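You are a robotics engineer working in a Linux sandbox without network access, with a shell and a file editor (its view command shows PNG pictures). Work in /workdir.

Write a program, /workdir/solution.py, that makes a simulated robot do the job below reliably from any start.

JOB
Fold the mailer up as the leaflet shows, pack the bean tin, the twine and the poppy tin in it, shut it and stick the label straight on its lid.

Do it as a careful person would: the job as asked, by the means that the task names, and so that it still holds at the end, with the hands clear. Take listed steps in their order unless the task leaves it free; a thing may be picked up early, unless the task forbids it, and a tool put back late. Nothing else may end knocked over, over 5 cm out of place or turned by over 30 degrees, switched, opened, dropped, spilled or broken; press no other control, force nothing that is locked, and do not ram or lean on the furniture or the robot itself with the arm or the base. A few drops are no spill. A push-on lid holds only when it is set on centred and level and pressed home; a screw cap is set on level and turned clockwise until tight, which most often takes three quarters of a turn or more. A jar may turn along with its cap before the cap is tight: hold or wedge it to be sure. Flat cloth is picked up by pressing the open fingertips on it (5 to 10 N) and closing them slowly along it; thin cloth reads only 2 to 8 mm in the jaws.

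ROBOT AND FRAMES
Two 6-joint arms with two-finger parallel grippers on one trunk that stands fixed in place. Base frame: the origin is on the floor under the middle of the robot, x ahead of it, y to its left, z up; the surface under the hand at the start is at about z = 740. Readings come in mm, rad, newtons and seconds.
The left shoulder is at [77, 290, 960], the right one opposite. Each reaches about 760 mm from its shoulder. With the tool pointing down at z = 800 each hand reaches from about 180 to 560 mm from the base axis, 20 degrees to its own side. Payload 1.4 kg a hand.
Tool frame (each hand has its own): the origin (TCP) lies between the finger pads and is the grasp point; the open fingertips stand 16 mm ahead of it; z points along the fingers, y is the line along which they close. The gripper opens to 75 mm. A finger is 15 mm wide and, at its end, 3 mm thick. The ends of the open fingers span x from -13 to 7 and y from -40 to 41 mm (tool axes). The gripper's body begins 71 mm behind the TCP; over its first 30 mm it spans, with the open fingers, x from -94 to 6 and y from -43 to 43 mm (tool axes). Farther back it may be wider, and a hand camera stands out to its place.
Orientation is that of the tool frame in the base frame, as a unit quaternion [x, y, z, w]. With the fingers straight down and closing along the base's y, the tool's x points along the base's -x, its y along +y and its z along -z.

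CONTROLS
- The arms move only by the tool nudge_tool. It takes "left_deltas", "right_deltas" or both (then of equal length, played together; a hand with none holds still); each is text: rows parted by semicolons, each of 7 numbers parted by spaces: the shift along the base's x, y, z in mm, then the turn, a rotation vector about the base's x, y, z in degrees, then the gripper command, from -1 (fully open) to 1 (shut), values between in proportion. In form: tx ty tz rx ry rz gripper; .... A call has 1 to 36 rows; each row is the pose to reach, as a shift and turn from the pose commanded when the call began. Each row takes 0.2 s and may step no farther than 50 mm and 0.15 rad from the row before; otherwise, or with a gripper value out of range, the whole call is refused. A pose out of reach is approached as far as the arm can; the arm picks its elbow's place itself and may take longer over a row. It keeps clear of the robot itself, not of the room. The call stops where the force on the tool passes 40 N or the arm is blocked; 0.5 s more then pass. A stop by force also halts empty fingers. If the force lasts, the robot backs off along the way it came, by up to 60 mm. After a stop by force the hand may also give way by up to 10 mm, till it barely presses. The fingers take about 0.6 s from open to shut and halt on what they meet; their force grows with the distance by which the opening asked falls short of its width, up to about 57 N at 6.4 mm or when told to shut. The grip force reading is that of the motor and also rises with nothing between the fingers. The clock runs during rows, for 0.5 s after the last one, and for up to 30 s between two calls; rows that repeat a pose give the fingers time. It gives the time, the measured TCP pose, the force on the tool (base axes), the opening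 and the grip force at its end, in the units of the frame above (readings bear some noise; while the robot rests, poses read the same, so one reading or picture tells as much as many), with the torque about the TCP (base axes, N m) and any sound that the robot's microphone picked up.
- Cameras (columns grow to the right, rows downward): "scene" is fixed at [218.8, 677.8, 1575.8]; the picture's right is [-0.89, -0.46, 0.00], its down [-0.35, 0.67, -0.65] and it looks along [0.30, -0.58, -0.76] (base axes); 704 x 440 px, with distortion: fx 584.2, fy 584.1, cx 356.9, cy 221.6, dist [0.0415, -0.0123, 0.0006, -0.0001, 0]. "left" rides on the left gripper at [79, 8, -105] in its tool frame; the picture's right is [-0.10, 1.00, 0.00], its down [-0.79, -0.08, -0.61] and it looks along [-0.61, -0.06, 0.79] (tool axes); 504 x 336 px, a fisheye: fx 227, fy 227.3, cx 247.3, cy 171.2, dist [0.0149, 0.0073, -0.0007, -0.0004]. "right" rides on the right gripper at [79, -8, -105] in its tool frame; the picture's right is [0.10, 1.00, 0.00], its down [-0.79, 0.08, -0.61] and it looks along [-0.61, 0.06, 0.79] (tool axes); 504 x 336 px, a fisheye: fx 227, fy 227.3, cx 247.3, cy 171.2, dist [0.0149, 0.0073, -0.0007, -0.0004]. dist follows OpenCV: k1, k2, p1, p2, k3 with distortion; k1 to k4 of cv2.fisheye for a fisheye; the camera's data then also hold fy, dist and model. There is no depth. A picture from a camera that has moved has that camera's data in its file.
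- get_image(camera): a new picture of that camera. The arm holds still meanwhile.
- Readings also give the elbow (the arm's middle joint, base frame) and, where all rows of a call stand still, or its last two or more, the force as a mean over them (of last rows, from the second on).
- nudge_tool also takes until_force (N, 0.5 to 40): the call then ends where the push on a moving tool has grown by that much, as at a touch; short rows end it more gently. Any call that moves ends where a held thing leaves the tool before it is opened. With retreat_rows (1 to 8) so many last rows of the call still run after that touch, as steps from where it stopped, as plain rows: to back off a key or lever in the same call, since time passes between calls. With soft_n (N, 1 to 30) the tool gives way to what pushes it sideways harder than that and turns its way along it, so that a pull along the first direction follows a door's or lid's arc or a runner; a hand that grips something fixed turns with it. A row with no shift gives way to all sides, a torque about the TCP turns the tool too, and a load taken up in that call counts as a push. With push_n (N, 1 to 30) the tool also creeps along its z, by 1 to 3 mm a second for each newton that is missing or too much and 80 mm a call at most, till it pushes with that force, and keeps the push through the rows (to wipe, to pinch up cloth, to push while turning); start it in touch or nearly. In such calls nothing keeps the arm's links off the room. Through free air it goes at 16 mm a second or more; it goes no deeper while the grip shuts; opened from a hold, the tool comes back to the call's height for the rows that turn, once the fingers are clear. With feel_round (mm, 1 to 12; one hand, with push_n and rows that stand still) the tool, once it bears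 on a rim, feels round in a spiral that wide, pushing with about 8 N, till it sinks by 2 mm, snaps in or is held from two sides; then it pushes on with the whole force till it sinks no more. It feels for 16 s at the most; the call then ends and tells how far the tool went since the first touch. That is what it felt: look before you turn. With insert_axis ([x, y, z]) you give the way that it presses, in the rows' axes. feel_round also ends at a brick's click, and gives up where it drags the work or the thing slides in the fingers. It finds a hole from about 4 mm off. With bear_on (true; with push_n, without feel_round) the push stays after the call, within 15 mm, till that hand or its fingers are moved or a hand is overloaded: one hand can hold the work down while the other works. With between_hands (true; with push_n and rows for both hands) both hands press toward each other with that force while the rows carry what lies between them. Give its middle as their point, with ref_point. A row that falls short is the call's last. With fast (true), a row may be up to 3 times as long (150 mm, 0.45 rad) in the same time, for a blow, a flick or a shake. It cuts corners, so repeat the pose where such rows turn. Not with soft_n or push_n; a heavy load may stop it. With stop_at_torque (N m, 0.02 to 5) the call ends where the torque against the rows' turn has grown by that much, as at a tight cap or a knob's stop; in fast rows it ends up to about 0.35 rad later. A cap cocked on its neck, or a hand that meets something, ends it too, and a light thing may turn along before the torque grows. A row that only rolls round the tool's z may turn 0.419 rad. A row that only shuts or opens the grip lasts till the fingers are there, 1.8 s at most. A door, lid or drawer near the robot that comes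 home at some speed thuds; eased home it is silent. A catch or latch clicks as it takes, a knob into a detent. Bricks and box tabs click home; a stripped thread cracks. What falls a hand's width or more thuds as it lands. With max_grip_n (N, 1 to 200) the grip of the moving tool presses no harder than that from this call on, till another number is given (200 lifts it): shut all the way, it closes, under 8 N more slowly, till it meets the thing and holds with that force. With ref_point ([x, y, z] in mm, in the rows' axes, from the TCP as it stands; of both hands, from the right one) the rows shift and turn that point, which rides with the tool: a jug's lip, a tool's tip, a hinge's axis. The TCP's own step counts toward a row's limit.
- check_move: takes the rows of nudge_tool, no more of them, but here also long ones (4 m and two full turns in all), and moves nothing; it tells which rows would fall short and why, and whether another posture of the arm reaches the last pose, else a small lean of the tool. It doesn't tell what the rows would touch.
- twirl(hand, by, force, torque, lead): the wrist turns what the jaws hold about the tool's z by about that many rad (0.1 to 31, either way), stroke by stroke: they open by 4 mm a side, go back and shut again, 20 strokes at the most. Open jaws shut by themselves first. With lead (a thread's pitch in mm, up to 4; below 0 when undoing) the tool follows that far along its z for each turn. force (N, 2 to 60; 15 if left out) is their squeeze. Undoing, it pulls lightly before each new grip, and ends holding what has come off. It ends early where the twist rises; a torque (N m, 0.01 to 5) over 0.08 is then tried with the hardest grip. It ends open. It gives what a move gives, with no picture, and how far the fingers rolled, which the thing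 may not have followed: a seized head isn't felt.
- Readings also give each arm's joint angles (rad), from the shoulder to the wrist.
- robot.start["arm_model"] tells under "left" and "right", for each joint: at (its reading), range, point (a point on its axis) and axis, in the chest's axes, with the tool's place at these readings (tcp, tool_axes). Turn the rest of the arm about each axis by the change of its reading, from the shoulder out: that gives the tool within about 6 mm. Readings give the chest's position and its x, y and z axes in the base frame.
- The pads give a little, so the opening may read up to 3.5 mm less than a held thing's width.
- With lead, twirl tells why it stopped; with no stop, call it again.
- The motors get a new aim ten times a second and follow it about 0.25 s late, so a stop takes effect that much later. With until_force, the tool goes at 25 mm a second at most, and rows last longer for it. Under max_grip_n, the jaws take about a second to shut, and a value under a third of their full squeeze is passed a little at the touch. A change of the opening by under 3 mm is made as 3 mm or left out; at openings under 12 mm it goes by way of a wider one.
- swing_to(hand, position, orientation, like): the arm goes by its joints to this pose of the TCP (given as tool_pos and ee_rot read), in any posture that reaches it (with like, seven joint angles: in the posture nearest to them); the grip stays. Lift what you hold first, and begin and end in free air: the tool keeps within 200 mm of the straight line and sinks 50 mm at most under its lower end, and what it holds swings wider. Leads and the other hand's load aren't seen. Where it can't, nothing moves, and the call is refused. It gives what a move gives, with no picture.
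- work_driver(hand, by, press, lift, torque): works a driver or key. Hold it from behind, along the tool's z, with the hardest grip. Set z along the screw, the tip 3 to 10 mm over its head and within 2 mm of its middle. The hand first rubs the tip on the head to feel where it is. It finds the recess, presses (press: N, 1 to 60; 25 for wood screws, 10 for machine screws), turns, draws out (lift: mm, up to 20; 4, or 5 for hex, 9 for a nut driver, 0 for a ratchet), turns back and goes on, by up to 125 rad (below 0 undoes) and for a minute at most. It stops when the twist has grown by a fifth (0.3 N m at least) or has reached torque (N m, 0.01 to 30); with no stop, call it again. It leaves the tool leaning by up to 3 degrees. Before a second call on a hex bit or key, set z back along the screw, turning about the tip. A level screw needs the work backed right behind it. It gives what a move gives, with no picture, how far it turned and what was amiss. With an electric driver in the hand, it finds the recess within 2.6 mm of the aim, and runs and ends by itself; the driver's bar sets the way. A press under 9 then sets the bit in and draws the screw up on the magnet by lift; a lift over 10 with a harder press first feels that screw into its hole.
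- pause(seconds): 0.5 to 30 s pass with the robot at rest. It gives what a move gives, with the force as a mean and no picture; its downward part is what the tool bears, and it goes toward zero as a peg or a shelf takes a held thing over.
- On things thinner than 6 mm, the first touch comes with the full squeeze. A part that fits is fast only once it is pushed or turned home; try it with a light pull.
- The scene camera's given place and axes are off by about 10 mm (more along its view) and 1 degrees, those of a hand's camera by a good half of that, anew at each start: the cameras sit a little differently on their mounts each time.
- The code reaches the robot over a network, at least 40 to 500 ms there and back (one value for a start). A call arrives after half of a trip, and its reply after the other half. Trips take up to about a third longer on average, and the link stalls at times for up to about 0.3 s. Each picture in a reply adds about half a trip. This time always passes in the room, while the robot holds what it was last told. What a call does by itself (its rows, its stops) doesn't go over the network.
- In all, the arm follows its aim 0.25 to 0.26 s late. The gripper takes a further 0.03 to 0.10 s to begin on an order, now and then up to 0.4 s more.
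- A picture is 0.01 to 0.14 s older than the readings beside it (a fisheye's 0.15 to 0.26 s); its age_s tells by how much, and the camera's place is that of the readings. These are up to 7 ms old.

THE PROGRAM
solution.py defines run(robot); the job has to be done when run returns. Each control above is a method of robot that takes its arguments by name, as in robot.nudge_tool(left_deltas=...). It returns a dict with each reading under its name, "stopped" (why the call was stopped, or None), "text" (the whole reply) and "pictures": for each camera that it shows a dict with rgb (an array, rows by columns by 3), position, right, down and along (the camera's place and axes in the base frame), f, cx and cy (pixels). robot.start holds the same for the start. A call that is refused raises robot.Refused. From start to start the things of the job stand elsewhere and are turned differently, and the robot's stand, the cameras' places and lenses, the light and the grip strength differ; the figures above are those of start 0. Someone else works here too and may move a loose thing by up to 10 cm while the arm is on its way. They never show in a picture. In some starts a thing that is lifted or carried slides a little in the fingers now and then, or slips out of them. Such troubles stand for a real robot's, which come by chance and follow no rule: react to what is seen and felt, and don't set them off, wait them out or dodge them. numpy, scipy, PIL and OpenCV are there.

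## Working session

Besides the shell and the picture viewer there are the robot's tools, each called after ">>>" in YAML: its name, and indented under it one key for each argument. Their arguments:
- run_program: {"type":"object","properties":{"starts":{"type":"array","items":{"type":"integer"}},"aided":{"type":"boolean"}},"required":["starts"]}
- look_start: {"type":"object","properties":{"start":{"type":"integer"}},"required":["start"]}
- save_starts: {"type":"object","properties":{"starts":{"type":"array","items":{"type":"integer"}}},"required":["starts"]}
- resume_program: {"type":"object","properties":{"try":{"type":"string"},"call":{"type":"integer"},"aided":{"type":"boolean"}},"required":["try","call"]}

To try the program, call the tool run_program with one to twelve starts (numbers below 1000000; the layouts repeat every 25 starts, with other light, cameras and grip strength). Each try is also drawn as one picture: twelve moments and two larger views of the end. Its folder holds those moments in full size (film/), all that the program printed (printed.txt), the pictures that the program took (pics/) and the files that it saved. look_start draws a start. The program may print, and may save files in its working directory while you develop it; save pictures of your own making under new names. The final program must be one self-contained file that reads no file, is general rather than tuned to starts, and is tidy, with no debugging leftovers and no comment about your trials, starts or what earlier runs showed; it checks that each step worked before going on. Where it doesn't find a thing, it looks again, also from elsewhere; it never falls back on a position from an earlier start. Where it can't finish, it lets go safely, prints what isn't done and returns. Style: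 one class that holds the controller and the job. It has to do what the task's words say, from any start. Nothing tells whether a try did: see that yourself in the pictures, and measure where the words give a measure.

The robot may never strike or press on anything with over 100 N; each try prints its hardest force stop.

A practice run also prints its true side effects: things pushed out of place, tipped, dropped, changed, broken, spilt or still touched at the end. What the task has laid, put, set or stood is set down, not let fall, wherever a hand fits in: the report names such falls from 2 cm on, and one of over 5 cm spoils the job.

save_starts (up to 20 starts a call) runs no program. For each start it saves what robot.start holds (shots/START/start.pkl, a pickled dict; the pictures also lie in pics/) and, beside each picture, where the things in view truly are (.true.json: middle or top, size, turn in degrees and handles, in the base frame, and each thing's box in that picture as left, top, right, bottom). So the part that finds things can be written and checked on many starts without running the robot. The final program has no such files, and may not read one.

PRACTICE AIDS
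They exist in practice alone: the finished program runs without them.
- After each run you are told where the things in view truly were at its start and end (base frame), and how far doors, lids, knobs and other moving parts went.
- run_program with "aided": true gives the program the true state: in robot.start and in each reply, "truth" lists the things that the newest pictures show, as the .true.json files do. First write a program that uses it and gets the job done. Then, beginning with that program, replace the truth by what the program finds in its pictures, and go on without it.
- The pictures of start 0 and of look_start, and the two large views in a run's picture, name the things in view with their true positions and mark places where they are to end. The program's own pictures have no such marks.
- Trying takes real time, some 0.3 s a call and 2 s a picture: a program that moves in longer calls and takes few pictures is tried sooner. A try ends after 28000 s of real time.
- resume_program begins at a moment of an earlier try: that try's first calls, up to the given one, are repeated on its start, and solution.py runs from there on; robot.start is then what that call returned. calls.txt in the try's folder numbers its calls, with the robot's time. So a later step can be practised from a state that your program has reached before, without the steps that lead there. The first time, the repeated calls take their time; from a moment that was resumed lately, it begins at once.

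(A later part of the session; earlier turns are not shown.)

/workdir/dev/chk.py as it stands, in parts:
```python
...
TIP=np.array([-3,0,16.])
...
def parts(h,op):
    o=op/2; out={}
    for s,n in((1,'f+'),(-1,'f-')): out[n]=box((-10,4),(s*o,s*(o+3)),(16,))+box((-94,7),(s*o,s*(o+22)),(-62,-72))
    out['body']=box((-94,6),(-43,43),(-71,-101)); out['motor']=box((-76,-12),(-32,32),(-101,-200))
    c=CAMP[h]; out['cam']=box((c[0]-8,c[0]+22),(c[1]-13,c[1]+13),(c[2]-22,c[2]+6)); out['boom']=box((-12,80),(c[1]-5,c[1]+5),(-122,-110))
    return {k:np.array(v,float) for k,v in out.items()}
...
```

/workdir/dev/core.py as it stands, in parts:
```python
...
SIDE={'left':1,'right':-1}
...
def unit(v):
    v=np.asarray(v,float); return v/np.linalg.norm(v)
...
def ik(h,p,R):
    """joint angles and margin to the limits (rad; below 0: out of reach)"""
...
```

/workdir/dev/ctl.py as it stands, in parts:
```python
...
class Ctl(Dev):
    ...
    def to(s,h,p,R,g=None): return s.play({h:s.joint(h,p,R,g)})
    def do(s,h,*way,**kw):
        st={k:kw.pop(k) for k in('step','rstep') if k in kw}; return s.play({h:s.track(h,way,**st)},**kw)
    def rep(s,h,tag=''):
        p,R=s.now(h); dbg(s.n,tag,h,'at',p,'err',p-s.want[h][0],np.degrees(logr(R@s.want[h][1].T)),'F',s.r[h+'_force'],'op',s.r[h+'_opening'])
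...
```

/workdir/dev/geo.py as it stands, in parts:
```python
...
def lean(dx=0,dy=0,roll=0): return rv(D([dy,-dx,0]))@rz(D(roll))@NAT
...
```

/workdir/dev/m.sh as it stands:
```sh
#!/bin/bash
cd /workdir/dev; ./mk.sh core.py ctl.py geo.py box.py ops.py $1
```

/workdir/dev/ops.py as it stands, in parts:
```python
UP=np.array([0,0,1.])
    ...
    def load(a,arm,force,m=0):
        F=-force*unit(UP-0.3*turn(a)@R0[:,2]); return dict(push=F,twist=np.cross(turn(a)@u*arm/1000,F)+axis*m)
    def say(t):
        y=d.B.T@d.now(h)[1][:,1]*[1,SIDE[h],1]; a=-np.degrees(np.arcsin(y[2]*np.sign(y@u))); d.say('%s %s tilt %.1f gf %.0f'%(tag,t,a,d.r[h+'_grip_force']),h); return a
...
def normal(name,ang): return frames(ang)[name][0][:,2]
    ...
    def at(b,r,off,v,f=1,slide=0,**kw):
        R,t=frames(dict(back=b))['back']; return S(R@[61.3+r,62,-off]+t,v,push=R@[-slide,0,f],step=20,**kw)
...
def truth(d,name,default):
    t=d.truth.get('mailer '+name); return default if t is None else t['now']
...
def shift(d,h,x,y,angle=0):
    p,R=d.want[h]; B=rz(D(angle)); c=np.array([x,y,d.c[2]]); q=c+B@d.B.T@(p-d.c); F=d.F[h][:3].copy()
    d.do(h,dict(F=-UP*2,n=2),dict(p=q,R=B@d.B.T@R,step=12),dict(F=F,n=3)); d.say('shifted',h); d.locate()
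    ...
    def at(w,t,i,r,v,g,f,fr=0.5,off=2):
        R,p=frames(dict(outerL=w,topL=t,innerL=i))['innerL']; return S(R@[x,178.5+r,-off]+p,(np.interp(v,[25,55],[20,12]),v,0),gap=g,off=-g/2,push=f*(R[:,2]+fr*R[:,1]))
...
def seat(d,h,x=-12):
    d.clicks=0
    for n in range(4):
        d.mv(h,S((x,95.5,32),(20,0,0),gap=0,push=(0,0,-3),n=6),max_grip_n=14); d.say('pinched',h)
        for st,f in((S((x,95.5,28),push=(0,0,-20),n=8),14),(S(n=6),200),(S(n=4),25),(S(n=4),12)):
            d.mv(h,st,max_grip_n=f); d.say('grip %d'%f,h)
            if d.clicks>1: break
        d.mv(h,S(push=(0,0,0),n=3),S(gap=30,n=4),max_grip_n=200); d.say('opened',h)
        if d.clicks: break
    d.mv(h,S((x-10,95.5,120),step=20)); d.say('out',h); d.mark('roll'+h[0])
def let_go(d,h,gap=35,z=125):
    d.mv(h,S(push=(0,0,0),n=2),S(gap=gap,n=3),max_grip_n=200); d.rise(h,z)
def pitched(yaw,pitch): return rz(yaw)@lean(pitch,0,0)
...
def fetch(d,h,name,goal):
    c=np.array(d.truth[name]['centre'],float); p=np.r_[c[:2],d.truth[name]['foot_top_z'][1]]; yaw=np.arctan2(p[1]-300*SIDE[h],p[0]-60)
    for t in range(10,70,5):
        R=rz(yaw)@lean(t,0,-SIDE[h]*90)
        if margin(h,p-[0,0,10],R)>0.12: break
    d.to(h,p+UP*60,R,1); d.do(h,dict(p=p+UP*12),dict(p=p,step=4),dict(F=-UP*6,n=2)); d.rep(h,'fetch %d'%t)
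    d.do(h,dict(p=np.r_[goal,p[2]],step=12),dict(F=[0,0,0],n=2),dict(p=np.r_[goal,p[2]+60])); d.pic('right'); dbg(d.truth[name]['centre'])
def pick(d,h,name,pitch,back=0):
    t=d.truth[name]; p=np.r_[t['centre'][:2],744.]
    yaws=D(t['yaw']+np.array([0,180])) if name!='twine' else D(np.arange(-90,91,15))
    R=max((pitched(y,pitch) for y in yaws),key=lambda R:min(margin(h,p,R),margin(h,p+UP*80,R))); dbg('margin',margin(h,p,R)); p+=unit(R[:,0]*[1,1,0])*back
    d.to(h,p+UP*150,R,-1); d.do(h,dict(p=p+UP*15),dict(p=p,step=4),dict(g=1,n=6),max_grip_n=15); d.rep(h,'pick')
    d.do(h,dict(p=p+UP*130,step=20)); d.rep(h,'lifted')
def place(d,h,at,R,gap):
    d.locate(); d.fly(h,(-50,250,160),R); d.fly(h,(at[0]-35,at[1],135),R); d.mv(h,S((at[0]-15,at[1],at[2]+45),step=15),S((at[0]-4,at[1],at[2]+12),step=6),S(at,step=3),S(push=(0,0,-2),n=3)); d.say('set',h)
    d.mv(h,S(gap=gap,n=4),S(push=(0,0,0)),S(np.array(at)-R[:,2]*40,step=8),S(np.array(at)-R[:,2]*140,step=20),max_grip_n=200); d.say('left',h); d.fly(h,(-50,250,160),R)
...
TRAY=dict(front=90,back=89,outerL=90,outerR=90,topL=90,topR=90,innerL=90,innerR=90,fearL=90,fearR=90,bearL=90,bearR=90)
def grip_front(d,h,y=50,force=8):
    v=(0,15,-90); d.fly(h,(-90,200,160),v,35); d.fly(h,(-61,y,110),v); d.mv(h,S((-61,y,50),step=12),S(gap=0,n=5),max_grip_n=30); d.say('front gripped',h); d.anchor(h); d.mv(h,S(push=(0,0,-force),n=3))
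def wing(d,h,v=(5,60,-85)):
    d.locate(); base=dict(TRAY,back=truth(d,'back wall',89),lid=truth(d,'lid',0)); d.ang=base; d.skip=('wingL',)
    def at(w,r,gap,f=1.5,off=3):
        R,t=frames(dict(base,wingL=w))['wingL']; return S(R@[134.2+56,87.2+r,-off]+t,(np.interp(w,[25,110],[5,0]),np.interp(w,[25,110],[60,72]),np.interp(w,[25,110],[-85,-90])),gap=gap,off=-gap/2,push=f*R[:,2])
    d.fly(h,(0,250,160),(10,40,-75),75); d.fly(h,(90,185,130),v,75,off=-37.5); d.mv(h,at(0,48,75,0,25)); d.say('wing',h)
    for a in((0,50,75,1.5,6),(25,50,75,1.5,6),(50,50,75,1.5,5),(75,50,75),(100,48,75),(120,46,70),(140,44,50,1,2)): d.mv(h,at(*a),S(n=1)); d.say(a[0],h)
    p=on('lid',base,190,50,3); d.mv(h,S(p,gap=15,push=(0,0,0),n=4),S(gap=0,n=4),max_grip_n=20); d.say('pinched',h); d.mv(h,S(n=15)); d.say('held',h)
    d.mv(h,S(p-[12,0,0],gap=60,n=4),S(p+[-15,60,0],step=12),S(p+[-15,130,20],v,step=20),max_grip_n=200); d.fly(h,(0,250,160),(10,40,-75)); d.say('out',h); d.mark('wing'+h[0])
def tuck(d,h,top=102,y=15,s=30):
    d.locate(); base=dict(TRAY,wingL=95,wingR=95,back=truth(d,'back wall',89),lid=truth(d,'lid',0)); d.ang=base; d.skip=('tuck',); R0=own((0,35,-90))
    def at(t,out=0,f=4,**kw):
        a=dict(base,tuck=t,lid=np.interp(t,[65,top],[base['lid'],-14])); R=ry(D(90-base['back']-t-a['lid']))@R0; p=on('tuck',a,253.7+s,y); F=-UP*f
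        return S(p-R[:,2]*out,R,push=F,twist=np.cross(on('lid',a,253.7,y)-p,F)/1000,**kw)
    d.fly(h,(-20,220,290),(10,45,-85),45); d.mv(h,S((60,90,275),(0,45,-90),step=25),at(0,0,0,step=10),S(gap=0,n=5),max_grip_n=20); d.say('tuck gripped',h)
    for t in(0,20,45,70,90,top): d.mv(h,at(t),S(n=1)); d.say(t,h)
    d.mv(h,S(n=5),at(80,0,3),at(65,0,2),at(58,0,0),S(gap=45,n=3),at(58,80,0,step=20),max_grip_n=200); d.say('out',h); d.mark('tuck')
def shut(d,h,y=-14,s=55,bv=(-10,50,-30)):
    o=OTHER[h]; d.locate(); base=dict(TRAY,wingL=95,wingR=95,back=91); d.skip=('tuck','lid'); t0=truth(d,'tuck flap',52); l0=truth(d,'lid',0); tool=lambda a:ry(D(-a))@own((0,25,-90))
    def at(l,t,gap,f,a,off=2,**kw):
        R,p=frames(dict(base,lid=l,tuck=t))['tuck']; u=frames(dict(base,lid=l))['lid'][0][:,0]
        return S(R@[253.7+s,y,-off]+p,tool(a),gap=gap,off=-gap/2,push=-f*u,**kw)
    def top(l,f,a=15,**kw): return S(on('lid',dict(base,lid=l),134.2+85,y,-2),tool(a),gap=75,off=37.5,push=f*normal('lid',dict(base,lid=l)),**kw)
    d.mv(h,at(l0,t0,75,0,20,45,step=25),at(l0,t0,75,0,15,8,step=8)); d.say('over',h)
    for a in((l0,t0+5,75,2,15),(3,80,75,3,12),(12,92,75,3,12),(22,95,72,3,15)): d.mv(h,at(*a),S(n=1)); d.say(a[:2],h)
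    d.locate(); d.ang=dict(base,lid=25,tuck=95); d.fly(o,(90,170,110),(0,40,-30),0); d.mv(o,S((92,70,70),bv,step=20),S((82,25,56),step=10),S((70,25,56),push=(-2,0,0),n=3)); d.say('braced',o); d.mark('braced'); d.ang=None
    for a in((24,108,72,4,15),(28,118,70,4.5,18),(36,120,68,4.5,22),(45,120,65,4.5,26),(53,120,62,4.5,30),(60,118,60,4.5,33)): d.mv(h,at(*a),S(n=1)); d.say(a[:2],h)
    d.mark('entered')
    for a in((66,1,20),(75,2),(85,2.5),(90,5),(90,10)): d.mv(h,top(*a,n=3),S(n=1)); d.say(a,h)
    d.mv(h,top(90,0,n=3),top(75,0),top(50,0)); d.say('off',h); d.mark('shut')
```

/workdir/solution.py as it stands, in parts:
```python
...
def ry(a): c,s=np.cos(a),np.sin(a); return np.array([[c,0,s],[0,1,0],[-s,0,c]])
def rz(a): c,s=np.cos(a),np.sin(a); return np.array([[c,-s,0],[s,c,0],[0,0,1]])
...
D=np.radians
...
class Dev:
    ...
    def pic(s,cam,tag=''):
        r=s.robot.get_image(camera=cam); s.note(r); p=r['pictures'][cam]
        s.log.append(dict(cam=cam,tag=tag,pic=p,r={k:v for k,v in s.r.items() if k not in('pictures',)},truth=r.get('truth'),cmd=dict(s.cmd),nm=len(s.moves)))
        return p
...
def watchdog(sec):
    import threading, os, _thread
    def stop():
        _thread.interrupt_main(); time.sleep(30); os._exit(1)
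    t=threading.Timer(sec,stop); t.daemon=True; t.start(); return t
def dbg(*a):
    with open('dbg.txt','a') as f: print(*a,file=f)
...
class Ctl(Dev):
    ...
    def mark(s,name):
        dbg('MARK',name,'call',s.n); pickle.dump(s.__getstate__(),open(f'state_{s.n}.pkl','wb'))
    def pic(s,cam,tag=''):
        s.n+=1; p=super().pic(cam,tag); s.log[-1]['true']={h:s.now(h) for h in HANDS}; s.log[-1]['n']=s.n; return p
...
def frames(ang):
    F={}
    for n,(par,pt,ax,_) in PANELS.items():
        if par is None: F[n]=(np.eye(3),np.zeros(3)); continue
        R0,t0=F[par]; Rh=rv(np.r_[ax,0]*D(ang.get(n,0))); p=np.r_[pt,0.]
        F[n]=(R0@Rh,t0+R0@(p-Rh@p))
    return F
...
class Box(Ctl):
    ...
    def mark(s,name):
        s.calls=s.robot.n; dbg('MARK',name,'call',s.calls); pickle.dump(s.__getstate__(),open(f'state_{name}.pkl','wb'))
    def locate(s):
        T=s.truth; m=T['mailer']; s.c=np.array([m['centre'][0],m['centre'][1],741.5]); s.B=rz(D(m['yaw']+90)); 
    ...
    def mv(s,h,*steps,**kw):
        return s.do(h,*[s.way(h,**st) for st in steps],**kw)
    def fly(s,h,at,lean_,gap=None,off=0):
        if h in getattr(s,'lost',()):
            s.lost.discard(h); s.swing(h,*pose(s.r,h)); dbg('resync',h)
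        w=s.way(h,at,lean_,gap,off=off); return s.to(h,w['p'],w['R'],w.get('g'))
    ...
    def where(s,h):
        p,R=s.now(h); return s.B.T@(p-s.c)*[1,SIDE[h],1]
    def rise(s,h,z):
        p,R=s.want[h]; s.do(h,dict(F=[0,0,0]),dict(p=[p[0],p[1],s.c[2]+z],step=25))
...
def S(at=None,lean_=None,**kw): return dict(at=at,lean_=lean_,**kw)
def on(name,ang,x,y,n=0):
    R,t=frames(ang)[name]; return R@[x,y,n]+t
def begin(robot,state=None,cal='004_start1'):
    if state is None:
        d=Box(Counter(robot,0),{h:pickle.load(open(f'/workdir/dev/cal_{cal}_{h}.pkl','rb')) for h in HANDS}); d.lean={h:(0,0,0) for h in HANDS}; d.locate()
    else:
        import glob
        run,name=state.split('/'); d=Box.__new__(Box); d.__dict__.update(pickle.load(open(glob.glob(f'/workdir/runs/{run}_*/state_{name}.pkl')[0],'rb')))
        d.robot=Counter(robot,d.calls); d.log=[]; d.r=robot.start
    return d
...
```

```bash
cd /workdir/dev; cat flat.py t5.py t6.py; cat chk.py
```

```text
HALF=[(-123.8,0),(-126.8,7.3),(-134.3,10.6),(-134.3,95),(-133,96),(-131,128),(-118,153),(-67.5,153.3),(-65,150),(-65,100),(-62,100),(-62,172),(-58.7,173),(-58.5,178.5),(-56,249),(56,249),(58.5,178.5),(58.7,173),(62,172),(62,100),(65,100),(65,150),(67.5,153.3),(118,153),(131,128),(133,96),(137,88),(143,110),(160,132.5),(187,150.6),(223,150.6),(245,88),(254,87),(256,83),(305,82.3),(315.5,78),(319.7,68),(319.7,0)]
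def outline_samples(half,step=4.):
    poly=np.array(list(half)+[(x,-y) for x,y in half[-2:0:-1]],float)
    P=[];N=[]
    for a,b in zip(poly,np.roll(poly,-1,0)):
        L=np.linalg.norm(b-a); n=int(L//step)
        if n<2: continue
        t=(b-a)/L
        for k in range(n):
            P.append(a+(b-a)*(k+.5)/n); N.append([-t[1],t[0]])
    P=np.array(P);N=np.array(N)
    keep=~((np.abs(np.abs(P[:,0])-63)<3)&(np.abs(P[:,1])<156))
    return poly,np.c_[P,0*P[:,0]][keep],np.c_[N,0*N[:,0]][keep]
def logratio(rgb):
    f=cv2.GaussianBlur(rgb.astype(np.float32),(0,0),0.7)+6
    return np.log(f[...,1]/f[...,0]),f
def sample(img,uv):
    return cv2.remap(img,uv[...,0].astype(np.float32),uv[...,1].astype(np.float32),cv2.INTER_LINEAR,borderMode=cv2.BORDER_CONSTANT,borderValue=0)
def edge_search(pic,R,t,P,N,reach,feat):
    lr,gr=feat
    u=project(pic,P,R,t); T=np.cross(N,[0,0,1.]); tg=project(pic,P+T*.5,R,t)-u; n=np.c_[-tg[:,1],tg[:,0]]; n/=np.linalg.norm(n,axis=1)[:,None]+1e-9
    n*=np.sign(((project(pic,P+N*.5,R,t)-u)*n).sum(1))[:,None]
    s=np.arange(-reach-3,reach+3.01,.5); uv=u[:,None]+s[None,:,None]*n[:,None]
    a=sample(lr,uv); g=sample(gr,uv)
    k=6; inn=a[:,:-2*k]; out=a[:,2*k:]; d=(g[:,k-2:-k-2]-g[:,k+2:g.shape[1]-k+2])
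    ok=(inn>0.2)&(out<-0.06)
    d=np.where(ok,d,0); d2=d*(1-0.3*np.abs(s[k:-k])/reach); j=d2.argmax(1); i=np.arange(len(j))
    good=(d[i,j]>0)&(j>0)&(j<d.shape[1]-1); j=np.clip(j,1,d.shape[1]-2)
    dd=(g[:,k-2:-k-2]-g[:,k+2:g.shape[1]-k+2])
    l,c,r=dd[i,j-1],dd[i,j],dd[i,j+1]; off=np.clip(0.5*(l-r)/(l-2*c+r-1e-9),-1,1)
    q=u+(s[k:-k][j]+off*.5)[:,None]*n
    return q,n,good
def feats(pic):
    lr,f=logratio(pic['rgb']); return lr,f[...,1]-f[...,0]
def fit_flat(pic,R,t,P,N,reaches=(25,25,15,15,8,8,4,4,3,3),prior=(30,0.1)):
    feat=feats(pic); R0,t0=R,t; x=np.zeros(6)
    f=lambda x:project(pic,P,rv(x[3:])@R0,t0+x[:3])
    for reach in reaches:
        q,n,good=edge_search(pic,rv(x[3:])@R0,t0+x[:3],P,N,reach,feat)
        for _ in range(3):
            u=f(x); e=((q-u)*n).sum(1); h=np.array([.1]*3+[1e-4]*3)
            J=np.column_stack([((f(x+np.eye(6)[k]*h[k])-u)*n).sum(1)/h[k] for k in range(6)])
            w=good/(1+(e/(reach/4))**2); W=np.diag([1/prior[0]**2]*3+[1/prior[1]**2]*3)*(reach/3)**2*4
            H=J.T@(J*w[:,None])+W; x+=np.linalg.solve(H,J.T@(w*e)-W@x)
    inl=good&(np.abs(e)<1.5)
    return rv(x[3:])@R0,t0+x[:3],dict(n=int(inl.sum()),rms=float(np.sqrt((e[inl]**2).mean())) if inl.any() else 9,H=H,q=q,nn=n,inl=inl,good=good,e=e)
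from core import *
exec(open('flat.py').read())
import sys
run=sys.argv[1]
L=pickle.load(open(f'../runs/{run}/log.pkl','rb'))
T={t['name']:t for l in L for t in l['truth']}
poly,P,N=outline_samples(HALF)
a=np.array(T['mailer left inner wall']['pivot'])-T['mailer right inner wall']['pivot']; th=np.arctan2(a[1],a[0])-np.pi/2
c=np.mean([T[f'mailer {s} {n}']['pivot'] for s in HANDS for n in('inner wall','outer wall','wall top')],0); c[2]=743; Rm=rz(th)
out=[]
for l in L:
    pic=l['pic']; R,t=campose(pic); R=Rm.T@R; t=Rm.T@(t-c)
    R2,t2,info=fit_flat(pic,R,t,P,N)
    out.append(dict(cam=l['cam'],tag=l['tag'],R=Rm@R2,t=Rm@t2+c,info=info,q=q6(l['r'],l['cam']) if l['cam']!='scene' else None,nm=l['nm'],read=campose(pic),Rm=Rm,c=c,pic={k:v for k,v in pic.items() if k!='rgb'}))
pickle.dump(out,open(f'fit_{run}.pkl','wb'))
print([o['info']['n'] for o in out])
from core import *
from scipy.optimize import least_squares
import sys
np.set_printoptions(precision=2,suppress=True,linewidth=200)
run=sys.argv[1]
F=pickle.load(open(f'fit_{run}.pkl','rb')); M=pickle.load(open(f'../runs/{run}/moves.pkl','rb'))
def grav(h,q):
    p,R,P,A=fk(h,q,True)
    com=[(P[1]+P[2])/2,(P[2]+P[3])/2,(P[3]+P[4])/2,P[4]+R[:,2]*20,P[4]+R[:,2]*80+R[:,0]*5]; m=[1.47,0.98,0.47,0.40,0.7]
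    tau=np.zeros(6)
    for j in range(1,6):
        for k in range(j-1,5): tau[j]+=A[j]@np.cross((com[k]-P[j])/1000,[0,0,-9.81*m[k]])
    return tau
for h in HANDS:
    O=[o for o in F if o['cam']==h and o['info']['n']>120]
    for o in O:
        o['tau']=grav(h,o['q']); mv=M[o['nm']-1]; o['dir']=np.tanh((mv[1]-mv[2])/0.008); o['e']=mv[1]-mv[2]
        H=o['info']['H']/0.5**2/5; C=np.linalg.inv(H)+np.diag([.3**2]*3+[.001**2]*3); o['W']=np.linalg.cholesky(np.linalg.inv(C)).T
    def pred(x,o,use):
        q=o['q']+x[:6]+use[0]*x[12:18]*o['tau']+use[1]*x[18:24]*o['dir']+use[2]*x[24:30]*np.tanh(o['tau']/0.1)+use[4]*x[36:42]*(o['q']-[0,.5,1.5,1,1.57,0])
        p,R=fk(h,q); Rb=rv(use[3]*x[33:36]); b=np.array([60,300*SIDE[h],900]); p=Rb@(p-b)+b+use[3]*x[30:33]; R=Rb@R
        return p,R,p+R@(CAMP[h]+x[6:9]),R@rv(x[9:12])@camR(h)
    sig=np.r_[[.03]*6,[4]*3,[.01]*3,[.005,.005,.005,.02,.05,.05],[.01]*6,[.01]*6,[3]*3,[.01]*3,[.01]*6]
    def raw(x,use):
        out=[]
        for o in O:
            p,R,t,Rc=pred(x,o,use); out.append(np.r_[o['Rm'].T@(t-o['t']),o['Rm'].T@logr(Rc@o['R'].T)])
        return np.array(out)
    for use in ([0,0,0,0,0],[1,0,0,0,0],[1,1,0,0,0],[1,0,1,0,0],[1,1,1,0,0],[1,1,1,1,0],[1,1,1,1,1]):
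        f=lambda z:np.r_[np.concatenate([o['W']@e for o,e in zip(O,raw(z*sig,use))]),z]
        z=np.zeros(42)
        for it in range(4):
            r=f(z)
            if it<2: J=np.column_stack([(f(z+np.eye(42)[k]*.01)-r)/.01 for k in range(42)])
            z-=np.linalg.lstsq(J,r,rcond=None)[0]
        cost=(f(z)**2).sum()/len(O)/6; x=z*sig; e=raw(x,use)
        tip=np.array([(lambda p,R,t,Rc:p-(o['t']+o['R']@Rc.T@(p-t)))(*pred(x,o,use)) for o in O])
        print(h,use,'cost %.2f'%cost,'cam',e[:,:3].std(0),'deg',np.degrees(e[:,3:].std(0)),'tcp',tip.std(0))
        if use in([1,1,1,0,0],[1,1,1,1,1]):
            print('  off deg',np.degrees(x[:6]),'cam',x[6:9],np.degrees(x[9:12]),'\n  comp mrad/Nm',x[12:18]*1e3,'dir',x[18:24]*1e3,'\n  sgn tau',x[24:30]*1e3,'base',x[30:33],np.degrees(x[33:36]),'scale',x[36:]*1e3)
    pickle.dump(x,open(f'cal_{run}_{h}.pkl','wb'))
    print('meas sd',np.mean([np.sqrt(np.diag(np.linalg.inv(o['W'].T@o['W']))) for o in O],0)*[1,1,1,57,57,57])
    print('tau',np.mean([o['tau'] for o in O],0),np.std([o['tau'] for o in O],0))
from core import *
exec(open('/workdir/dev/geo.py').read())
from scipy.spatial import ConvexHull
TIP=np.array([-3,0,16.])
def fill(poly,step=4):
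    P=np.array(poly,float); lo,hi=P.min(0),P.max(0); G=np.stack(np.meshgrid(np.arange(lo[0],hi[0],step),np.arange(lo[1],hi[1],step)),-1).reshape(-1,2)
    c=P.astype(np.float32); G=[g for g in G if cv2.pointPolygonTest(c,(float(g[0]),float(g[1])),False)>=0]
    E=[a+(b-a)*k for a,b in zip(P,np.roll(P,-1,0)) for k in np.linspace(0,1,int(np.linalg.norm(b-a)/2)+2)]
    A=np.array(G+E); return np.c_[A,0*A[:,0]]
PTS={n:fill(v[3]) for n,v in PANELS.items()}
def box(x,y,z): return [(a,b,c) for a in x for b in y for c in z]
def parts(h,op):
    o=op/2; out={}
    for s,n in((1,'f+'),(-1,'f-')): out[n]=box((-10,4),(s*o,s*(o+3)),(16,))+box((-94,7),(s*o,s*(o+22)),(-62,-72))
    out['body']=box((-94,6),(-43,43),(-71,-101)); out['motor']=box((-76,-12),(-32,32),(-101,-200))
    c=CAMP[h]; out['cam']=box((c[0]-8,c[0]+22),(c[1]-13,c[1]+13),(c[2]-22,c[2]+6)); out['boom']=box((-12,80),(c[1]-5,c[1]+5),(-122,-110))
    return {k:np.array(v,float) for k,v in out.items()}
_H={}
def hulls(h,op):
    k=(h,round(op))
    if k not in _H: _H[k]={n:(V,ConvexHull(V).equations) for n,V in parts(h,op).items()}
    return _H[k]
def clear(h,tip,R,op,ang,lim=8,skip=()):
    F=frames(ang); p=np.array(tip,float)-R@TIP; out={}
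    for n,(V,E) in hulls(h,op).items():
        z=(V@R.T+p)[:,2].min()+1.5
        if z<lim: out[n+'/table']=z
        for m,(Rp,t) in F.items():
            if m in skip: continue
            Q=(PTS[m]@Rp.T+t-p)@R; d=(Q@E[:,:3].T+E[:,3]).max(1).min()-1.5
            if d<lim: out[n+'/'+m]=d
    return out
def show(tag,h,tip,R,op,ang,cs=((370,-50),(370,20),(370,110)),**k):
    c=clear(h,tip,R,op,ang,**k); ms=[ik(h,np.array([x,y,741.5])+tip-R@TIP,R) for x,y in cs]
    print(tag,np.round(tip),'ik',' '.join('%.2f'%m for q,m in ms),'|',' '.join('%s:%.0f'%kv for kv in c.items()))
def on(name,ang,x,y,n=0):
    R,t=frames(ang)[name]; return R@[x,y,n]+t
```

```bash
cd /workdir/dev
python3 - <<'E'
s=open('ops.py').read()
a=s.index("def place("); b=s.index("TRAY=")
s=s[:a]+'''def place(d,h,at,R,gap,path=None):
    d.locate(); d.fly(h,(-50,250,160),R); d.fly(h,(min(at[0]-30,-5) if path is None else -10,at[1],135),R)
    d.mv(h,*(path or [S((at[0]-15,at[1],at[2]+45),step=15),S((at[0]-4,at[1],at[2]+12),step=6),S(at,step=3),S(push=(0,0,-2),n=3)])); d.say('set',h)
    d.mv(h,S(gap=gap,n=4),S(push=(0,0,0)),S(np.array(at)-R[:,2]*40,step=8),S(np.array(at)-R[:,2]*140,step=20),max_grip_n=200); d.say('left',h); d.fly(h,(-50,250,160),R)
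def goods(d):
    m=d.truth['mailer']; dbg([(k,np.round(rz(-D(m['yaw']+90))@(np.array(t['centre'])-m['centre'])),t['yaw'],t['tilt']) for k,t in d.truth.items() if k in('twine','bean tin','poppy tin')])
def pack(d,h='right'):
    pick(d,h,'bean tin',16); place(d,h,(27,30,14),ry(D(-20))@pitched(D(-90),16),55)
    pick(d,h,'twine',12); y=25
    place(d,h,(-16,y,4),pitched(0,12),64,[S((-12,y,45),step=15),S((-34,y,30),step=6),S((-33,y,4),step=4),S((-16,y,4),step=4),S(push=(0,0,-2),n=3)])
    pick(d,h,'poppy tin',12); place(d,h,(2,-40,3),pitched(0,12),57); d.fly(h,(0,60,170),(20,10,0)); d.pic(h); goods(d); d.fly(h,(-50,250,160),(10,20,0)); d.mark('packed')
'''+s[b:]
s=s.replace("d.say('pinched',h); d.mv(h,S(n=15)); d.say('held',h)\n","d.say('pinched',h)\n")
a=s.index("    for a in((24,108,72,4,15)")
s=s[:a]+'''    def at(l,t,a,f,ft=1.2):
        R,p=frames(dict(base,lid=l,tuck=t))['tuck']; return S(R@[253.7+38,y,-2]+p,tool(a),gap=75,off=-37.5,push=R@[ft,0,f])
    for a in((29,100,15,3.5,0),(31,108,15,4,.3),(35,114,15,4.3,.6),(45,115,18,4.3),(55,115,20,4.3),(63,114,20,4.3),(67,112,20,4)): d.mv(h,at(*a),S(n=1)); d.say(a[:2],h)
    d.mv(h,S(push=(0,0,0),n=3)); d.mv(o,S((95,80,80),push=(0,0,0),step=20)); d.fly(o,(30,230,150),(10,30,-30)); p=d.where(h); d.mv(h,S(p+[-8,0,50])); d.rise(h,170); d.say('off',h); d.mark('entered')
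def press_lid(d,h):
    d.locate(); base=dict(TRAY,back=91)
    def top(l,f,off=2,**kw): return S(on('lid',dict(base,lid=l),134.2+95,0,-off),(10,15,-90),gap=0,push=f*normal('lid',dict(base,lid=l)),**kw)
    d.mv(h,top(58,0,20))
    for a in((66,1.5),(75,2.5),(82,3),(89,4),(89,8),(89,14)): d.mv(h,top(*a,n=3),S(n=2)); d.say(a,h)
    d.mv(h,top(89,0,n=3),top(75,0),top(60,0,20)); d.say('off',h); d.fly(h,(-30,200,200),(10,20,-75)); d.mark('pressed')
'''
open('ops.py','w').write(s)
E
cat > e14.py <<'E'
def run(robot):
    watchdog(1500); h='left'
    d=begin(robot,'045/rolll'); d.fly('left',(-30,330,220),(10,20,0)); d.locate(); shift(d,'right',385,-50); let_go(d,'right'); d.fly('right',(-50,250,160),(10,0,-60))
    fetch(d,'right','twine',(600,-380)); fetch(d,'right','twine',(510,-340)); pack(d)
    grip_front(d,'left'); wing(d,'right'); let_go(d,'left'); d.fly('left',(-50,250,170),(10,20,-75)); grip_front(d,'right'); wing(d,'left')
    d.locate(); let_go(d,'right'); d.fly('right',(-70,270,170),(10,20,-75)); tuck(d,h); shut(d,h); press_lid(d,h); d.pic('scene')
E
./m.sh e14.py; python3 -c "import ast;ast.parse(open('../solution.py').read())"; grep -n "fetch" ../runs/047*/dbg.txt; grep -n "^\[" ../runs/047*/dbg.txt
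```

```text
2:230 fetch 40 right at [ 722.5 -366.6  754.7] err [-4.5  3.4 -3.3] [-0.6  0.5 -0. ] F [3.9, 0.8, 8.4] op 0.0
3:[613.0, -380.0, 749.0]
```

>>> resume_program:
  try: "045_start1"
  call: 223
  aided: true

```text
start 1: the program crashed; ended at 622 s after 21 calls; force stops 0; side effects: none; picture: runs/055_start1/film.png
truly, at the start (base frame, mm): mailer middle [372.0, -52.0, 741.0], turned -90.0 degrees; bean tin middle [578.0, -306.0, 748.0], turned -135.0 degrees; mailer inside top [376.0, -52.0, 743.0], turned -90.0 degrees; twine middle [727.0, -370.0, 749.0], turned 165.0 degrees; poppy tin middle [491.0, -406.0, 748.0], turned 135.0 degrees; label middle [456.0, 309.0, 815.0], turned -59.0 degrees; mailer left front ear middle [276.0, 71.0, 741.0], turned to -0.0 degrees (shut 90.0, open 0.0); mailer front wall middle [275.0, -52.0, 741.0], turned to 0.0 degrees (shut 90.0, open 0.0); mailer left outer wall middle [373.0, 83.0, 741.0], turned to 0.0 degrees (shut 90.0, open 0.0); mailer left wall top middle [373.0, 123.0, 741.0], turned to 0.0 degrees (shut 90.0, open 0.0); mailer left inner wall middle [373.0, 162.0, 741.0], turned to 0.0 degrees (shut 90.0, open 0.0); mailer left back ear middle [469.0, 70.0, 741.0], turned to 0.0 degrees (shut 90.0, open 0.0); mailer right front ear middle [275.0, -175.0, 741.0], turned to -0.0 degrees (shut 90.0, open 0.0); mailer back wall middle [470.0, -53.0, 741.0], turned to -0.0 degrees (shut 90.0, open 0.0); mailer right outer wall middle [372.0, -187.0, 741.0], turned to 0.0 degrees (shut 90.0, open 0.0); mailer right wall top middle [372.0, -227.0, 741.0], turned to 0.0 degrees (shut 90.0, open 0.0)
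truly, at the end (base frame, mm): mailer middle [388.0, -53.0, 741.0], turned -90.0 degrees; bean tin middle [415.0, -83.0, 751.0], turned -90.0 degrees; twine middle [573.0, -371.0, 749.0], turned 157.0 degrees; poppy tin middle [491.0, -406.0, 748.0], turned 135.0 degrees; label middle [456.0, 309.0, 815.0], turned -59.0 degrees; mailer right lid wing middle [452.0, -168.0, 875.0], turned to -1.4 degrees (shut 90.0, open 0.0); mailer right wall top middle [388.0, -149.0, 815.0], turned to 82.3 degrees (shut 90.0, open 0.0); mailer left lid wing middle [452.0, 61.0, 875.0], turned to -1.0 degrees (shut 90.0, open 0.0); mailer right outer wall middle [388.0, -152.0, 778.0], turned to 89.7 degrees (shut 90.0, open 0.0); mailer right inner wall middle [388.0, -145.0, 779.0], turned to 97.1 degrees (shut 90.0, open 0.0); mailer left wall top middle [388.0, 42.0, 815.0], turned to 81.9 degrees (shut 90.0, open 0.0); mailer left outer wall middle [388.0, 45.0, 778.0], turned to 89.7 degrees (shut 90.0, open 0.0); mailer left front ear middle [354.0, 42.0, 777.0], turned to 89.6 degrees (shut 90.0, open 0.0); label feeder middle [488.0, 328.0, 777.0], turned -59.0 degrees; mailer left inner wall middle [388.0, 38.0, 779.0], turned to 97.5 degrees (shut 90.0, open 0.0); mailer tuck flap middle [451.0, -53.0, 967.0], turned to 1.4 degrees (shut 90.0, open 0.0)
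truly, parts that move: mailer left front ear turns from 90 (shut) to 0 (open) degrees: -0 at the start, -0 to 89.6 on the way, 89.6 at the end; mailer front wall turns from 90 (shut) to 0 (open) degrees: 0 at the start, 0 to 89.3 on the way, 89.3 at the end; mailer left outer wall turns from 90 (shut) to 0 (open) degrees: 0 at the start, 0 to 89.7 on the way, 89.7 at the end; mailer left wall top turns from 90 (shut) to 0 (open) degrees: 0 at the start, 0 to 81.9 on the way, 81.9 at the end; mailer left inner wall turns from 90 (shut) to 0 (open) degrees: 0 at the start, 0 to 97.5 on the way, 97.5 at the end; mailer left back ear turns from 90 (shut) to 0 (open) degrees: 0 at the start, 0 to 0 on the way, 0 at the end; mailer right front ear turns from 90 (shut) to 0 (open) degrees: -0 at the start, -0 to 90 on the way, 89.6 at the end; mailer back wall turns from 90 (shut) to 0 (open) degrees: -0 at the start, -0 to 89.2 on the way, 89.2 at the end
Traceback (most recent call last):
  File "solution.py", line 532, in run
    fetch(d,'right','twine',(600,-380)); fetch(d,'right','twine',(510,-340)); pack(d)
                                                                              ~~~~^^^
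  File "solution.py", line 488, in pack
    pick(d,h,'twine',12); y=25
    ~~~~^^^^^^^^^^^^^^^^
  File "solution.py", line 478, in pick
    d.to(h,p+UP*150,R,-1); d.do(h,dict(p=p+UP*15),dict(p=p,step=4),dict(g=1,n=6),max_grip_n=15); d.rep(h,'pick')
    ~~~~^^^^^^^^^^^^^^^^^
  File "solution.py", line 231, in to
    def to(s,h,p,R,g=None): return s.play({h:s.joint(h,p,R,g)})
                                             ~~~~~~~^^^^^^^^^
  File "solution.py", line 227, in joint
    if m<0: s.cant(h,p,m)
            ~~~~~~^^^^^^^
  File "solution.py", line 156, in cant
    if m<-0.15 and hasattr(s,'robot'): raise RuntimeError('unreachable')
                                       ^^^^^^^^^^^^^^^^^^^^^^^^^^^^^^^^^
RuntimeError: unreachable
```

```bash
cd /workdir; cat runs/055*/dbg.txt | cut -c1-190; tail -30 runs/055*/calls.txt | cut -c1-100
```

```text
225 563s shifted r at [-22.  27.  42.] err [-2.  2. -1.] F [-4. -5. 13.] op 9  (388, -54, 741, 0, 0)
230 fetch 40 right at [ 722.8 -365.6  754.7] err [-4.2  4.4 -3.3] [-0.5  0.5  0.3] F [3.2, 1.0, 8.9] op 0.0
[617.0, -379.0, 749.0]
234 fetch 10 right at [ 614.8 -379.5  754.9] err [-2.2 -0.5 -3.1] [-0.2  0.2 -0.3] F [6.3, -0.8, 11.6] op 0.0
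[573.0, -371.0, 749.0]
margin 0.45780404400552527
238 pick right at [ 571.9 -297.1  741.8] err [-2.1  3.9 -2.2] [0.4 0.3 0.4] F [-0.9, -0.3, 3.1] op 51.0
239 lifted right at [ 576.  -301.7  865.6] err [ 2.  -0.7 -8.4] [ 0.4  0.1 -0.1] F [-8.3, 0.8, -2.6] op 47.6
242 615s set r at [25. 31. 12.] err [-2.  1. -2.] F [-5. -2.  4.] op 48 Rtop=82 
243 620s left r at [-16.  65. 147.] err [ 3. -3.  6.] F [-2.  2. -5.] op 55  (388, -53, 741, 0, 0)
margin 0.297221109606848
unreachable right [ 573. -371.  894.] -0.22543083163658367
215 539.8 s nudge_tool
216 542.1 s nudge_tool
217 544.3 s nudge_tool
218 546.8 s nudge_tool
219 549.0 s nudge_tool
220 550.9 s nudge_tool
221 552.6 s nudge_tool
222 555.0 s nudge_tool
223 557.2 s nudge_tool
224 560.0 s nudge_tool
225 563.1 s nudge_tool
226 565.3 s nudge_tool
227 567.3 s nudge_tool
228 570.4 s nudge_tool
229 574.1 s nudge_tool
230 577.3 s nudge_tool
231 582.2 s nudge_tool
232 582.7 s get_image
233 585.1 s nudge_tool
234 588.5 s nudge_tool
235 593.2 s nudge_tool
236 593.7 s get_image
237 596.5 s nudge_tool
238 602.2 s nudge_tool
239 604.8 s nudge_tool
240 607.8 s nudge_tool
241 610.4 s nudge_tool
242 615.4 s nudge_tool
243 619.7 s nudge_tool
244 621.9 s nudge_tool
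```

```bash
cd /workdir/dev; cat > t12.py <<'E'
from chk import *
for pitch in (8,12,16,25,32,38,42):
    out=[]
    for z in(744,790,870):
        rr=[r for r in range(100,800,5) if ik('right',np.array([60+r,-300,z])-lean(pitch,0,0)@TIP,lean(pitch,0,0))[1]>0.08]
        out.append((min(rr),max(rr)) if rr else None)
    R=lean(pitch,0,0); print(pitch,out,{n:round((V@R.T-R@TIP)[:,2].min()+4) for n,V in parts('right',60).items()})
for pitch in (30,40,50,60):
  for roll in (-90,90):
    R=lean(pitch,0,roll); rr=[r for r in range(100,800,5) if ik('right',np.array([60+r,-300,748])-R@TIP,R)[1]>0.08]; print(pitch,roll,max(rr))
import json
for n in range(12):
    T={t['name']:t for f in('scene','left','right') for t in json.load(open(f'../shots/{n}/pics/000_{f}.true.json'))['things']}
    print(n,'M',T['mailer']['centre'][:2],T['mailer']['yaw']+90,[(k[:2],T[k]['centre'][:2],int(np.hypot(T[k]['centre'][0]-60,T[k]['centre'][1]+300)),T[k]['yaw']) for k in('bean tin','twine','poppy tin') if k in T],'L',T['label']['centre'][:2],T['label']['yaw'])
E
python3 t12.py; cat t9.py | head -40
```

```text
8 [(115, 520), (100, 515), (100, 490)] {'f+': 3, 'f-': 3, 'body': 89, 'motor': 121, 'cam': 103, 'boom': 117}
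12 [(130, 535), (100, 530), (100, 510)] {'f+': 3, 'f-': 3, 'body': 87, 'motor': 120, 'cam': 95, 'boom': 110}
16 [(150, 555), (110, 550), (100, 530)] {'f+': 2, 'f-': 2, 'body': 85, 'motor': 119, 'cam': 86, 'boom': 102}
25 [(195, 595), (160, 590), (100, 570)] {'f+': 1, 'f-': 1, 'body': 79, 'motor': 114, 'cam': 64, 'boom': 83}
32 [(225, 625), (205, 620), (100, 605)] {'f+': 0, 'f-': 0, 'body': 73, 'motor': 108, 'cam': 46, 'boom': 67}
38 [(255, 650), (235, 650), (115, 635)] {'f+': 0, 'f-': 0, 'body': 67, 'motor': 102, 'cam': 31, 'boom': 52}
42 [(270, 665), (255, 665), (135, 650)] {'f+': -1, 'f-': -1, 'body': 63, 'motor': 97, 'cam': 20, 'boom': 42}
30 -90 650
30 90 650
40 -90 690
40 90 690
50 -90 720
50 90 720
60 -90 740
60 90 740
0 M [453.0, 92.0] 28.0 [('be', [424.0, -198.0], 378, 145.0), ('tw', [483.0, -294.0], 423, -147.0), ('po', [308.0, -147.0], 291, -114.0)] L [602.0, 398.0] -117.0
1 M [372.0, -52.0] 0.0 [('be', [578.0, -306.0], 518, -135.0), ('tw', [727.0, -370.0], 670, 165.0), ('po', [491.0, -406.0], 443, 135.0)] L [456.0, 309.0] -59.0
2 M [334.0, -46.0] 19.0 [('be', [267.0, -289.0], 207, 60.0), ('tw', [568.0, -186.0], 520, 54.0), ('po', [524.0, -330.0], 464, 11.0)] L [456.0, 367.0] -88.0
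3 M [322.0, 20.0] -37.0 [('be', [364.0, -285.0], 304, 19.0), ('tw', [456.0, -355.0], 399, 100.0), ('po', [564.0, -319.0], 504, -44.0)] L [476.0, 386.0] -126.0
4 M [422.0, 27.0] 25.0 [('be', [358.0, -352.0], 302, -23.0), ('tw', [626.0, -138.0], 588, -171.0), ('po', [384.0, -229.0], 331, -84.0)] L [385.0, 418.0] -122.0
5 M [338.0, 90.0] 18.0 [('be', [409.0, -267.0], 350, -84.0), ('tw', [505.0, -284.0], 445, -120.0), ('po', [306.0, -339.0], 249, 155.0)] L [563.0, 354.0] -117.0
6 M [394.0, -23.0] 18.0 [('be', [582.0, -199.0], 531, 139.0), ('tw', [496.0, -333.0], 437, -149.0), ('po', [727.0, -262.0], 668, -112.0)] L [597.0, 300.0] -78.0
7 M [421.0, -37.0] 1.0 [('be', [421.0, -383.0], 370, -120.0), ('tw', [679.0, -358.0], 621, -129.0), ('po', [572.0, -266.0], 513, -148.0)] L [507.0, 372.0] -76.0
8 M [355.0, 63.0] 4.0 [('be', [266.0, -197.0], 230, 103.0), ('tw', [453.0, -296.0], 393, 150.0), ('po', [532.0, -178.0], 487, -14.0)] L [370.0, 376.0] -55.0
9 M [331.0, -93.0] 14.0 [('be', [367.0, -428.0], 332, -147.0), ('tw', [591.0, -384.0], 537, 123.0), ('po', [536.0, -279.0], 476, -65.0)] L [303.0, 336.0] -123.0
10 M [423.0, 41.0] -1.0 [('be', [364.0, -299.0], 304, -119.0), ('tw', [490.0, -283.0], 430, 148.0), ('po', [539.0, -181.0], 493, -108.0)] L [574.0, 404.0] -80.0
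11 M [330.0, 120.0] -1.0 [('be', [442.0, -225.0], 389, 56.0), ('tw', [644.0, -142.0], 604, -88.0), ('po', [444.0, -93.0], 436, -2.0)] L [480.0, 467.0] -75.0
from core import *
exec(open('flat.py').read())
import glob
poly,P,N=outline_samples(HALF)
ims=[]
for s in range(12):
    st=pickle.load(open(f'../shots/{s}/start.pkl','rb')); pic=st['pictures']['scene']
    T={}
    for f in glob.glob(f'../shots/{s}/pics/*.true.json'):
        for t in json.load(open(f))['things']: T[t['name']]=t
    c=np.array(T['mailer']['centre']); c[2]=743; Rm=rz(D(T['mailer']['yaw']+90))
    R,t=campose(pic); R2,t2,info=fit_flat(pic,Rm.T@R,Rm.T@(t-c),P,N)
    if info['n']>100: R,t=Rm@R2,Rm@t2+c
    k=3.0; X,Y=np.meshgrid(np.arange(950,100,-k),np.arange(650,-620,-k),indexing='ij')
    uv=project(pic,np.stack([X,Y,X*0+740],-1),R,t); im=sample(pic['rgb'],uv)[...,::-1].copy()
    px=lambda p:(int((650-p[1])/k),int((950-p[0])/k))
    cv2.polylines(im,[np.array([px(c[:2]+Rm[:2,:2]@p) for p in poly])],True,(0,255,255),1)
    for n,col in(('bean tin',(0,0,255)),('poppy tin',(255,0,255)),('twine',(0,255,0)),('label',(255,0,0))):
        if n in T:
            o=T[n]; Ro=rz(D(o['yaw']))[:2,:2]; cv2.polylines(im,[np.array([px(np.array(o['centre'][:2])+Ro@(np.array(o['size'][:2])*v/2)) for v in([1,1],[1,-1],[-1,-1],[-1,1])])],True,col,1)
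    for x in(200,400,600,800):
        for y in(-400,-200,0,200,400): cv2.drawMarker(im,px((x,y)),(255,255,255),cv2.MARKER_CROSS,6)
    cv2.putText(im,str(s),(3,14),0,0.5,(0,255,255),1); ims.append(im)
cv2.imwrite('../pics/a.png',np.vstack([np.hstack(ims[i:i+3]) for i in range(0,12,3)]))
```

```bash
cd /workdir/dev; python3 - <<'E'
s=open('ops.py').read()
s=s.replace("d.to(h,p+UP*150,R,-1); d.do(h,dict(p=p+UP*15)","up=p+UP*130-unit([p[0]-60,p[1]-300*SIDE[h],0])*45; d.to(h,up,R,-1); d.do(h,dict(p=p+UP*45,step=25),dict(p=p+UP*15)").replace("d.do(h,dict(p=p+UP*130,step=20)); d.rep(h,'lifted')","d.do(h,dict(p=p+UP*40),dict(p=up,step=20)); d.rep(h,'lifted')")
s=s.replace("def pack(d,h='right'):\n    pick(d,h,'bean tin',16); place(d,h,(27,30,14),ry(D(-20))@pitched(D(-90),16),55)","def pack(d,h='right',first=True):\n    if first: pick(d,h,'bean tin',16); place(d,h,(27,30,14),ry(D(-20))@pitched(D(-90),16),55)")
open('ops.py','w').write(s)
E
cat > e14.py <<'E'
def run(robot):
    watchdog(1500); h='left'
    d=begin(robot,'055/244'); pack(d,first=False)
    grip_front(d,'left'); wing(d,'right'); let_go(d,'left'); d.fly('left',(-50,250,170),(10,20,-75)); grip_front(d,'right'); wing(d,'left')
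    d.locate(); let_go(d,'right'); d.fly('right',(-70,270,170),(10,20,-75)); tuck(d,h); shut(d,h); press_lid(d,h); d.pic('scene')
E
./m.sh e14.py
```

```text
(no output)
```

>>> resume_program:
  try: "055_start1"
  call: 244
  aided: true

```text
start 1: the program ran to its end; ended at 856 s after 97 calls; force stops 0; side effects: seed box flap is still touched; picture: runs/056_start1/film.png
truly, at the start (base frame, mm): mailer middle [372.0, -52.0, 741.0], turned -90.0 degrees; bean tin middle [578.0, -306.0, 748.0], turned -135.0 degrees; mailer inside top [376.0, -52.0, 743.0], turned -90.0 degrees; twine middle [727.0, -370.0, 749.0], turned 165.0 degrees; poppy tin middle [491.0, -406.0, 748.0], turned 135.0 degrees; label middle [456.0, 309.0, 815.0], turned -59.0 degrees; mailer left front ear middle [276.0, 71.0, 741.0], turned to -0.0 degrees (shut 90.0, open 0.0); mailer front wall middle [275.0, -52.0, 741.0], turned to 0.0 degrees (shut 90.0, open 0.0); mailer left outer wall middle [373.0, 83.0, 741.0], turned to 0.0 degrees (shut 90.0, open 0.0); mailer left wall top middle [373.0, 123.0, 741.0], turned to 0.0 degrees (shut 90.0, open 0.0); mailer left inner wall middle [373.0, 162.0, 741.0], turned to 0.0 degrees (shut 90.0, open 0.0); mailer left back ear middle [469.0, 70.0, 741.0], turned to 0.0 degrees (shut 90.0, open 0.0); mailer right front ear middle [275.0, -175.0, 741.0], turned to -0.0 degrees (shut 90.0, open 0.0); mailer back wall middle [470.0, -53.0, 741.0], turned to -0.0 degrees (shut 90.0, open 0.0); mailer right outer wall middle [372.0, -187.0, 741.0], turned to 0.0 degrees (shut 90.0, open 0.0); mailer right wall top middle [372.0, -227.0, 741.0], turned to 0.0 degrees (shut 90.0, open 0.0)
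truly, at the end (base frame, mm): mailer middle [353.0, 166.0, 752.0], turned -79.0 degrees; bean tin middle [392.0, 141.0, 765.0], turned -80.0 degrees; mailer inside top [357.0, 167.0, 754.0], turned -79.0 degrees; twine middle [337.0, 129.0, 764.0], turned -178.0 degrees; poppy tin middle [341.0, 200.0, 759.0], turned -166.0 degrees; label middle [456.0, 309.0, 815.0], turned -59.0 degrees; mailer tuck flap middle [355.0, 181.0, 968.0], turned to -21.0 degrees (shut 90.0, open 0.0); mailer lid middle [383.0, 181.0, 882.0], turned to 22.8 degrees (shut 90.0, open 0.0); mailer right lid wing middle [376.0, 92.0, 876.0], turned to 93.4 degrees (shut 90.0, open 0.0); mailer left lid wing middle [343.0, 259.0, 864.0], turned to 92.8 degrees (shut 90.0, open 0.0); mailer right wall top middle [367.0, 77.0, 832.0], turned to 82.1 degrees (shut 90.0, open 0.0); mailer left wall top middle [331.0, 263.0, 819.0], turned to 82.2 degrees (shut 90.0, open 0.0); mailer back wall middle [411.0, 180.0, 791.0], turned to 89.9 degrees (shut 90.0, open 0.0); mailer front wall middle [290.0, 156.0, 786.0], turned to 89.8 degrees (shut 90.0, open 0.0); mailer right inner wall middle [368.0, 79.0, 796.0], turned to 97.3 degrees (shut 90.0, open 0.0); mailer right outer wall middle [370.0, 72.0, 795.0], turned to 89.7 degrees (shut 90.0, open 0.0)
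truly, parts that move: mailer left front ear turns from 90 (shut) to 0 (open) degrees: -0 at the start, -0 to 89.6 on the way, 89.6 at the end; mailer front wall turns from 90 (shut) to 0 (open) degrees: 0 at the start, 0 to 90.7 on the way, 89.8 at the end; mailer left outer wall turns from 90 (shut) to 0 (open) degrees: 0 at the start, 0 to 89.7 on the way, 89.7 at the end; mailer left wall top turns from 90 (shut) to 0 (open) degrees: 0 at the start, 0 to 82.2 on the way, 82.2 at the end; mailer left inner wall turns from 90 (shut) to 0 (open) degrees: 0 at the start, 0 to 97.5 on the way, 97.3 at the end; mailer left back ear turns from 90 (shut) to 0 (open) degrees: 0 at the start, 0 to 0 on the way, 0 at the end; mailer right front ear turns from 90 (shut) to 0 (open) degrees: -0 at the start, -0 to 90 on the way, 89.6 at the end; mailer back wall turns from 90 (shut) to 0 (open) degrees: -0 at the start, -0 to 91.1 on the way, 89.9 at the end
```

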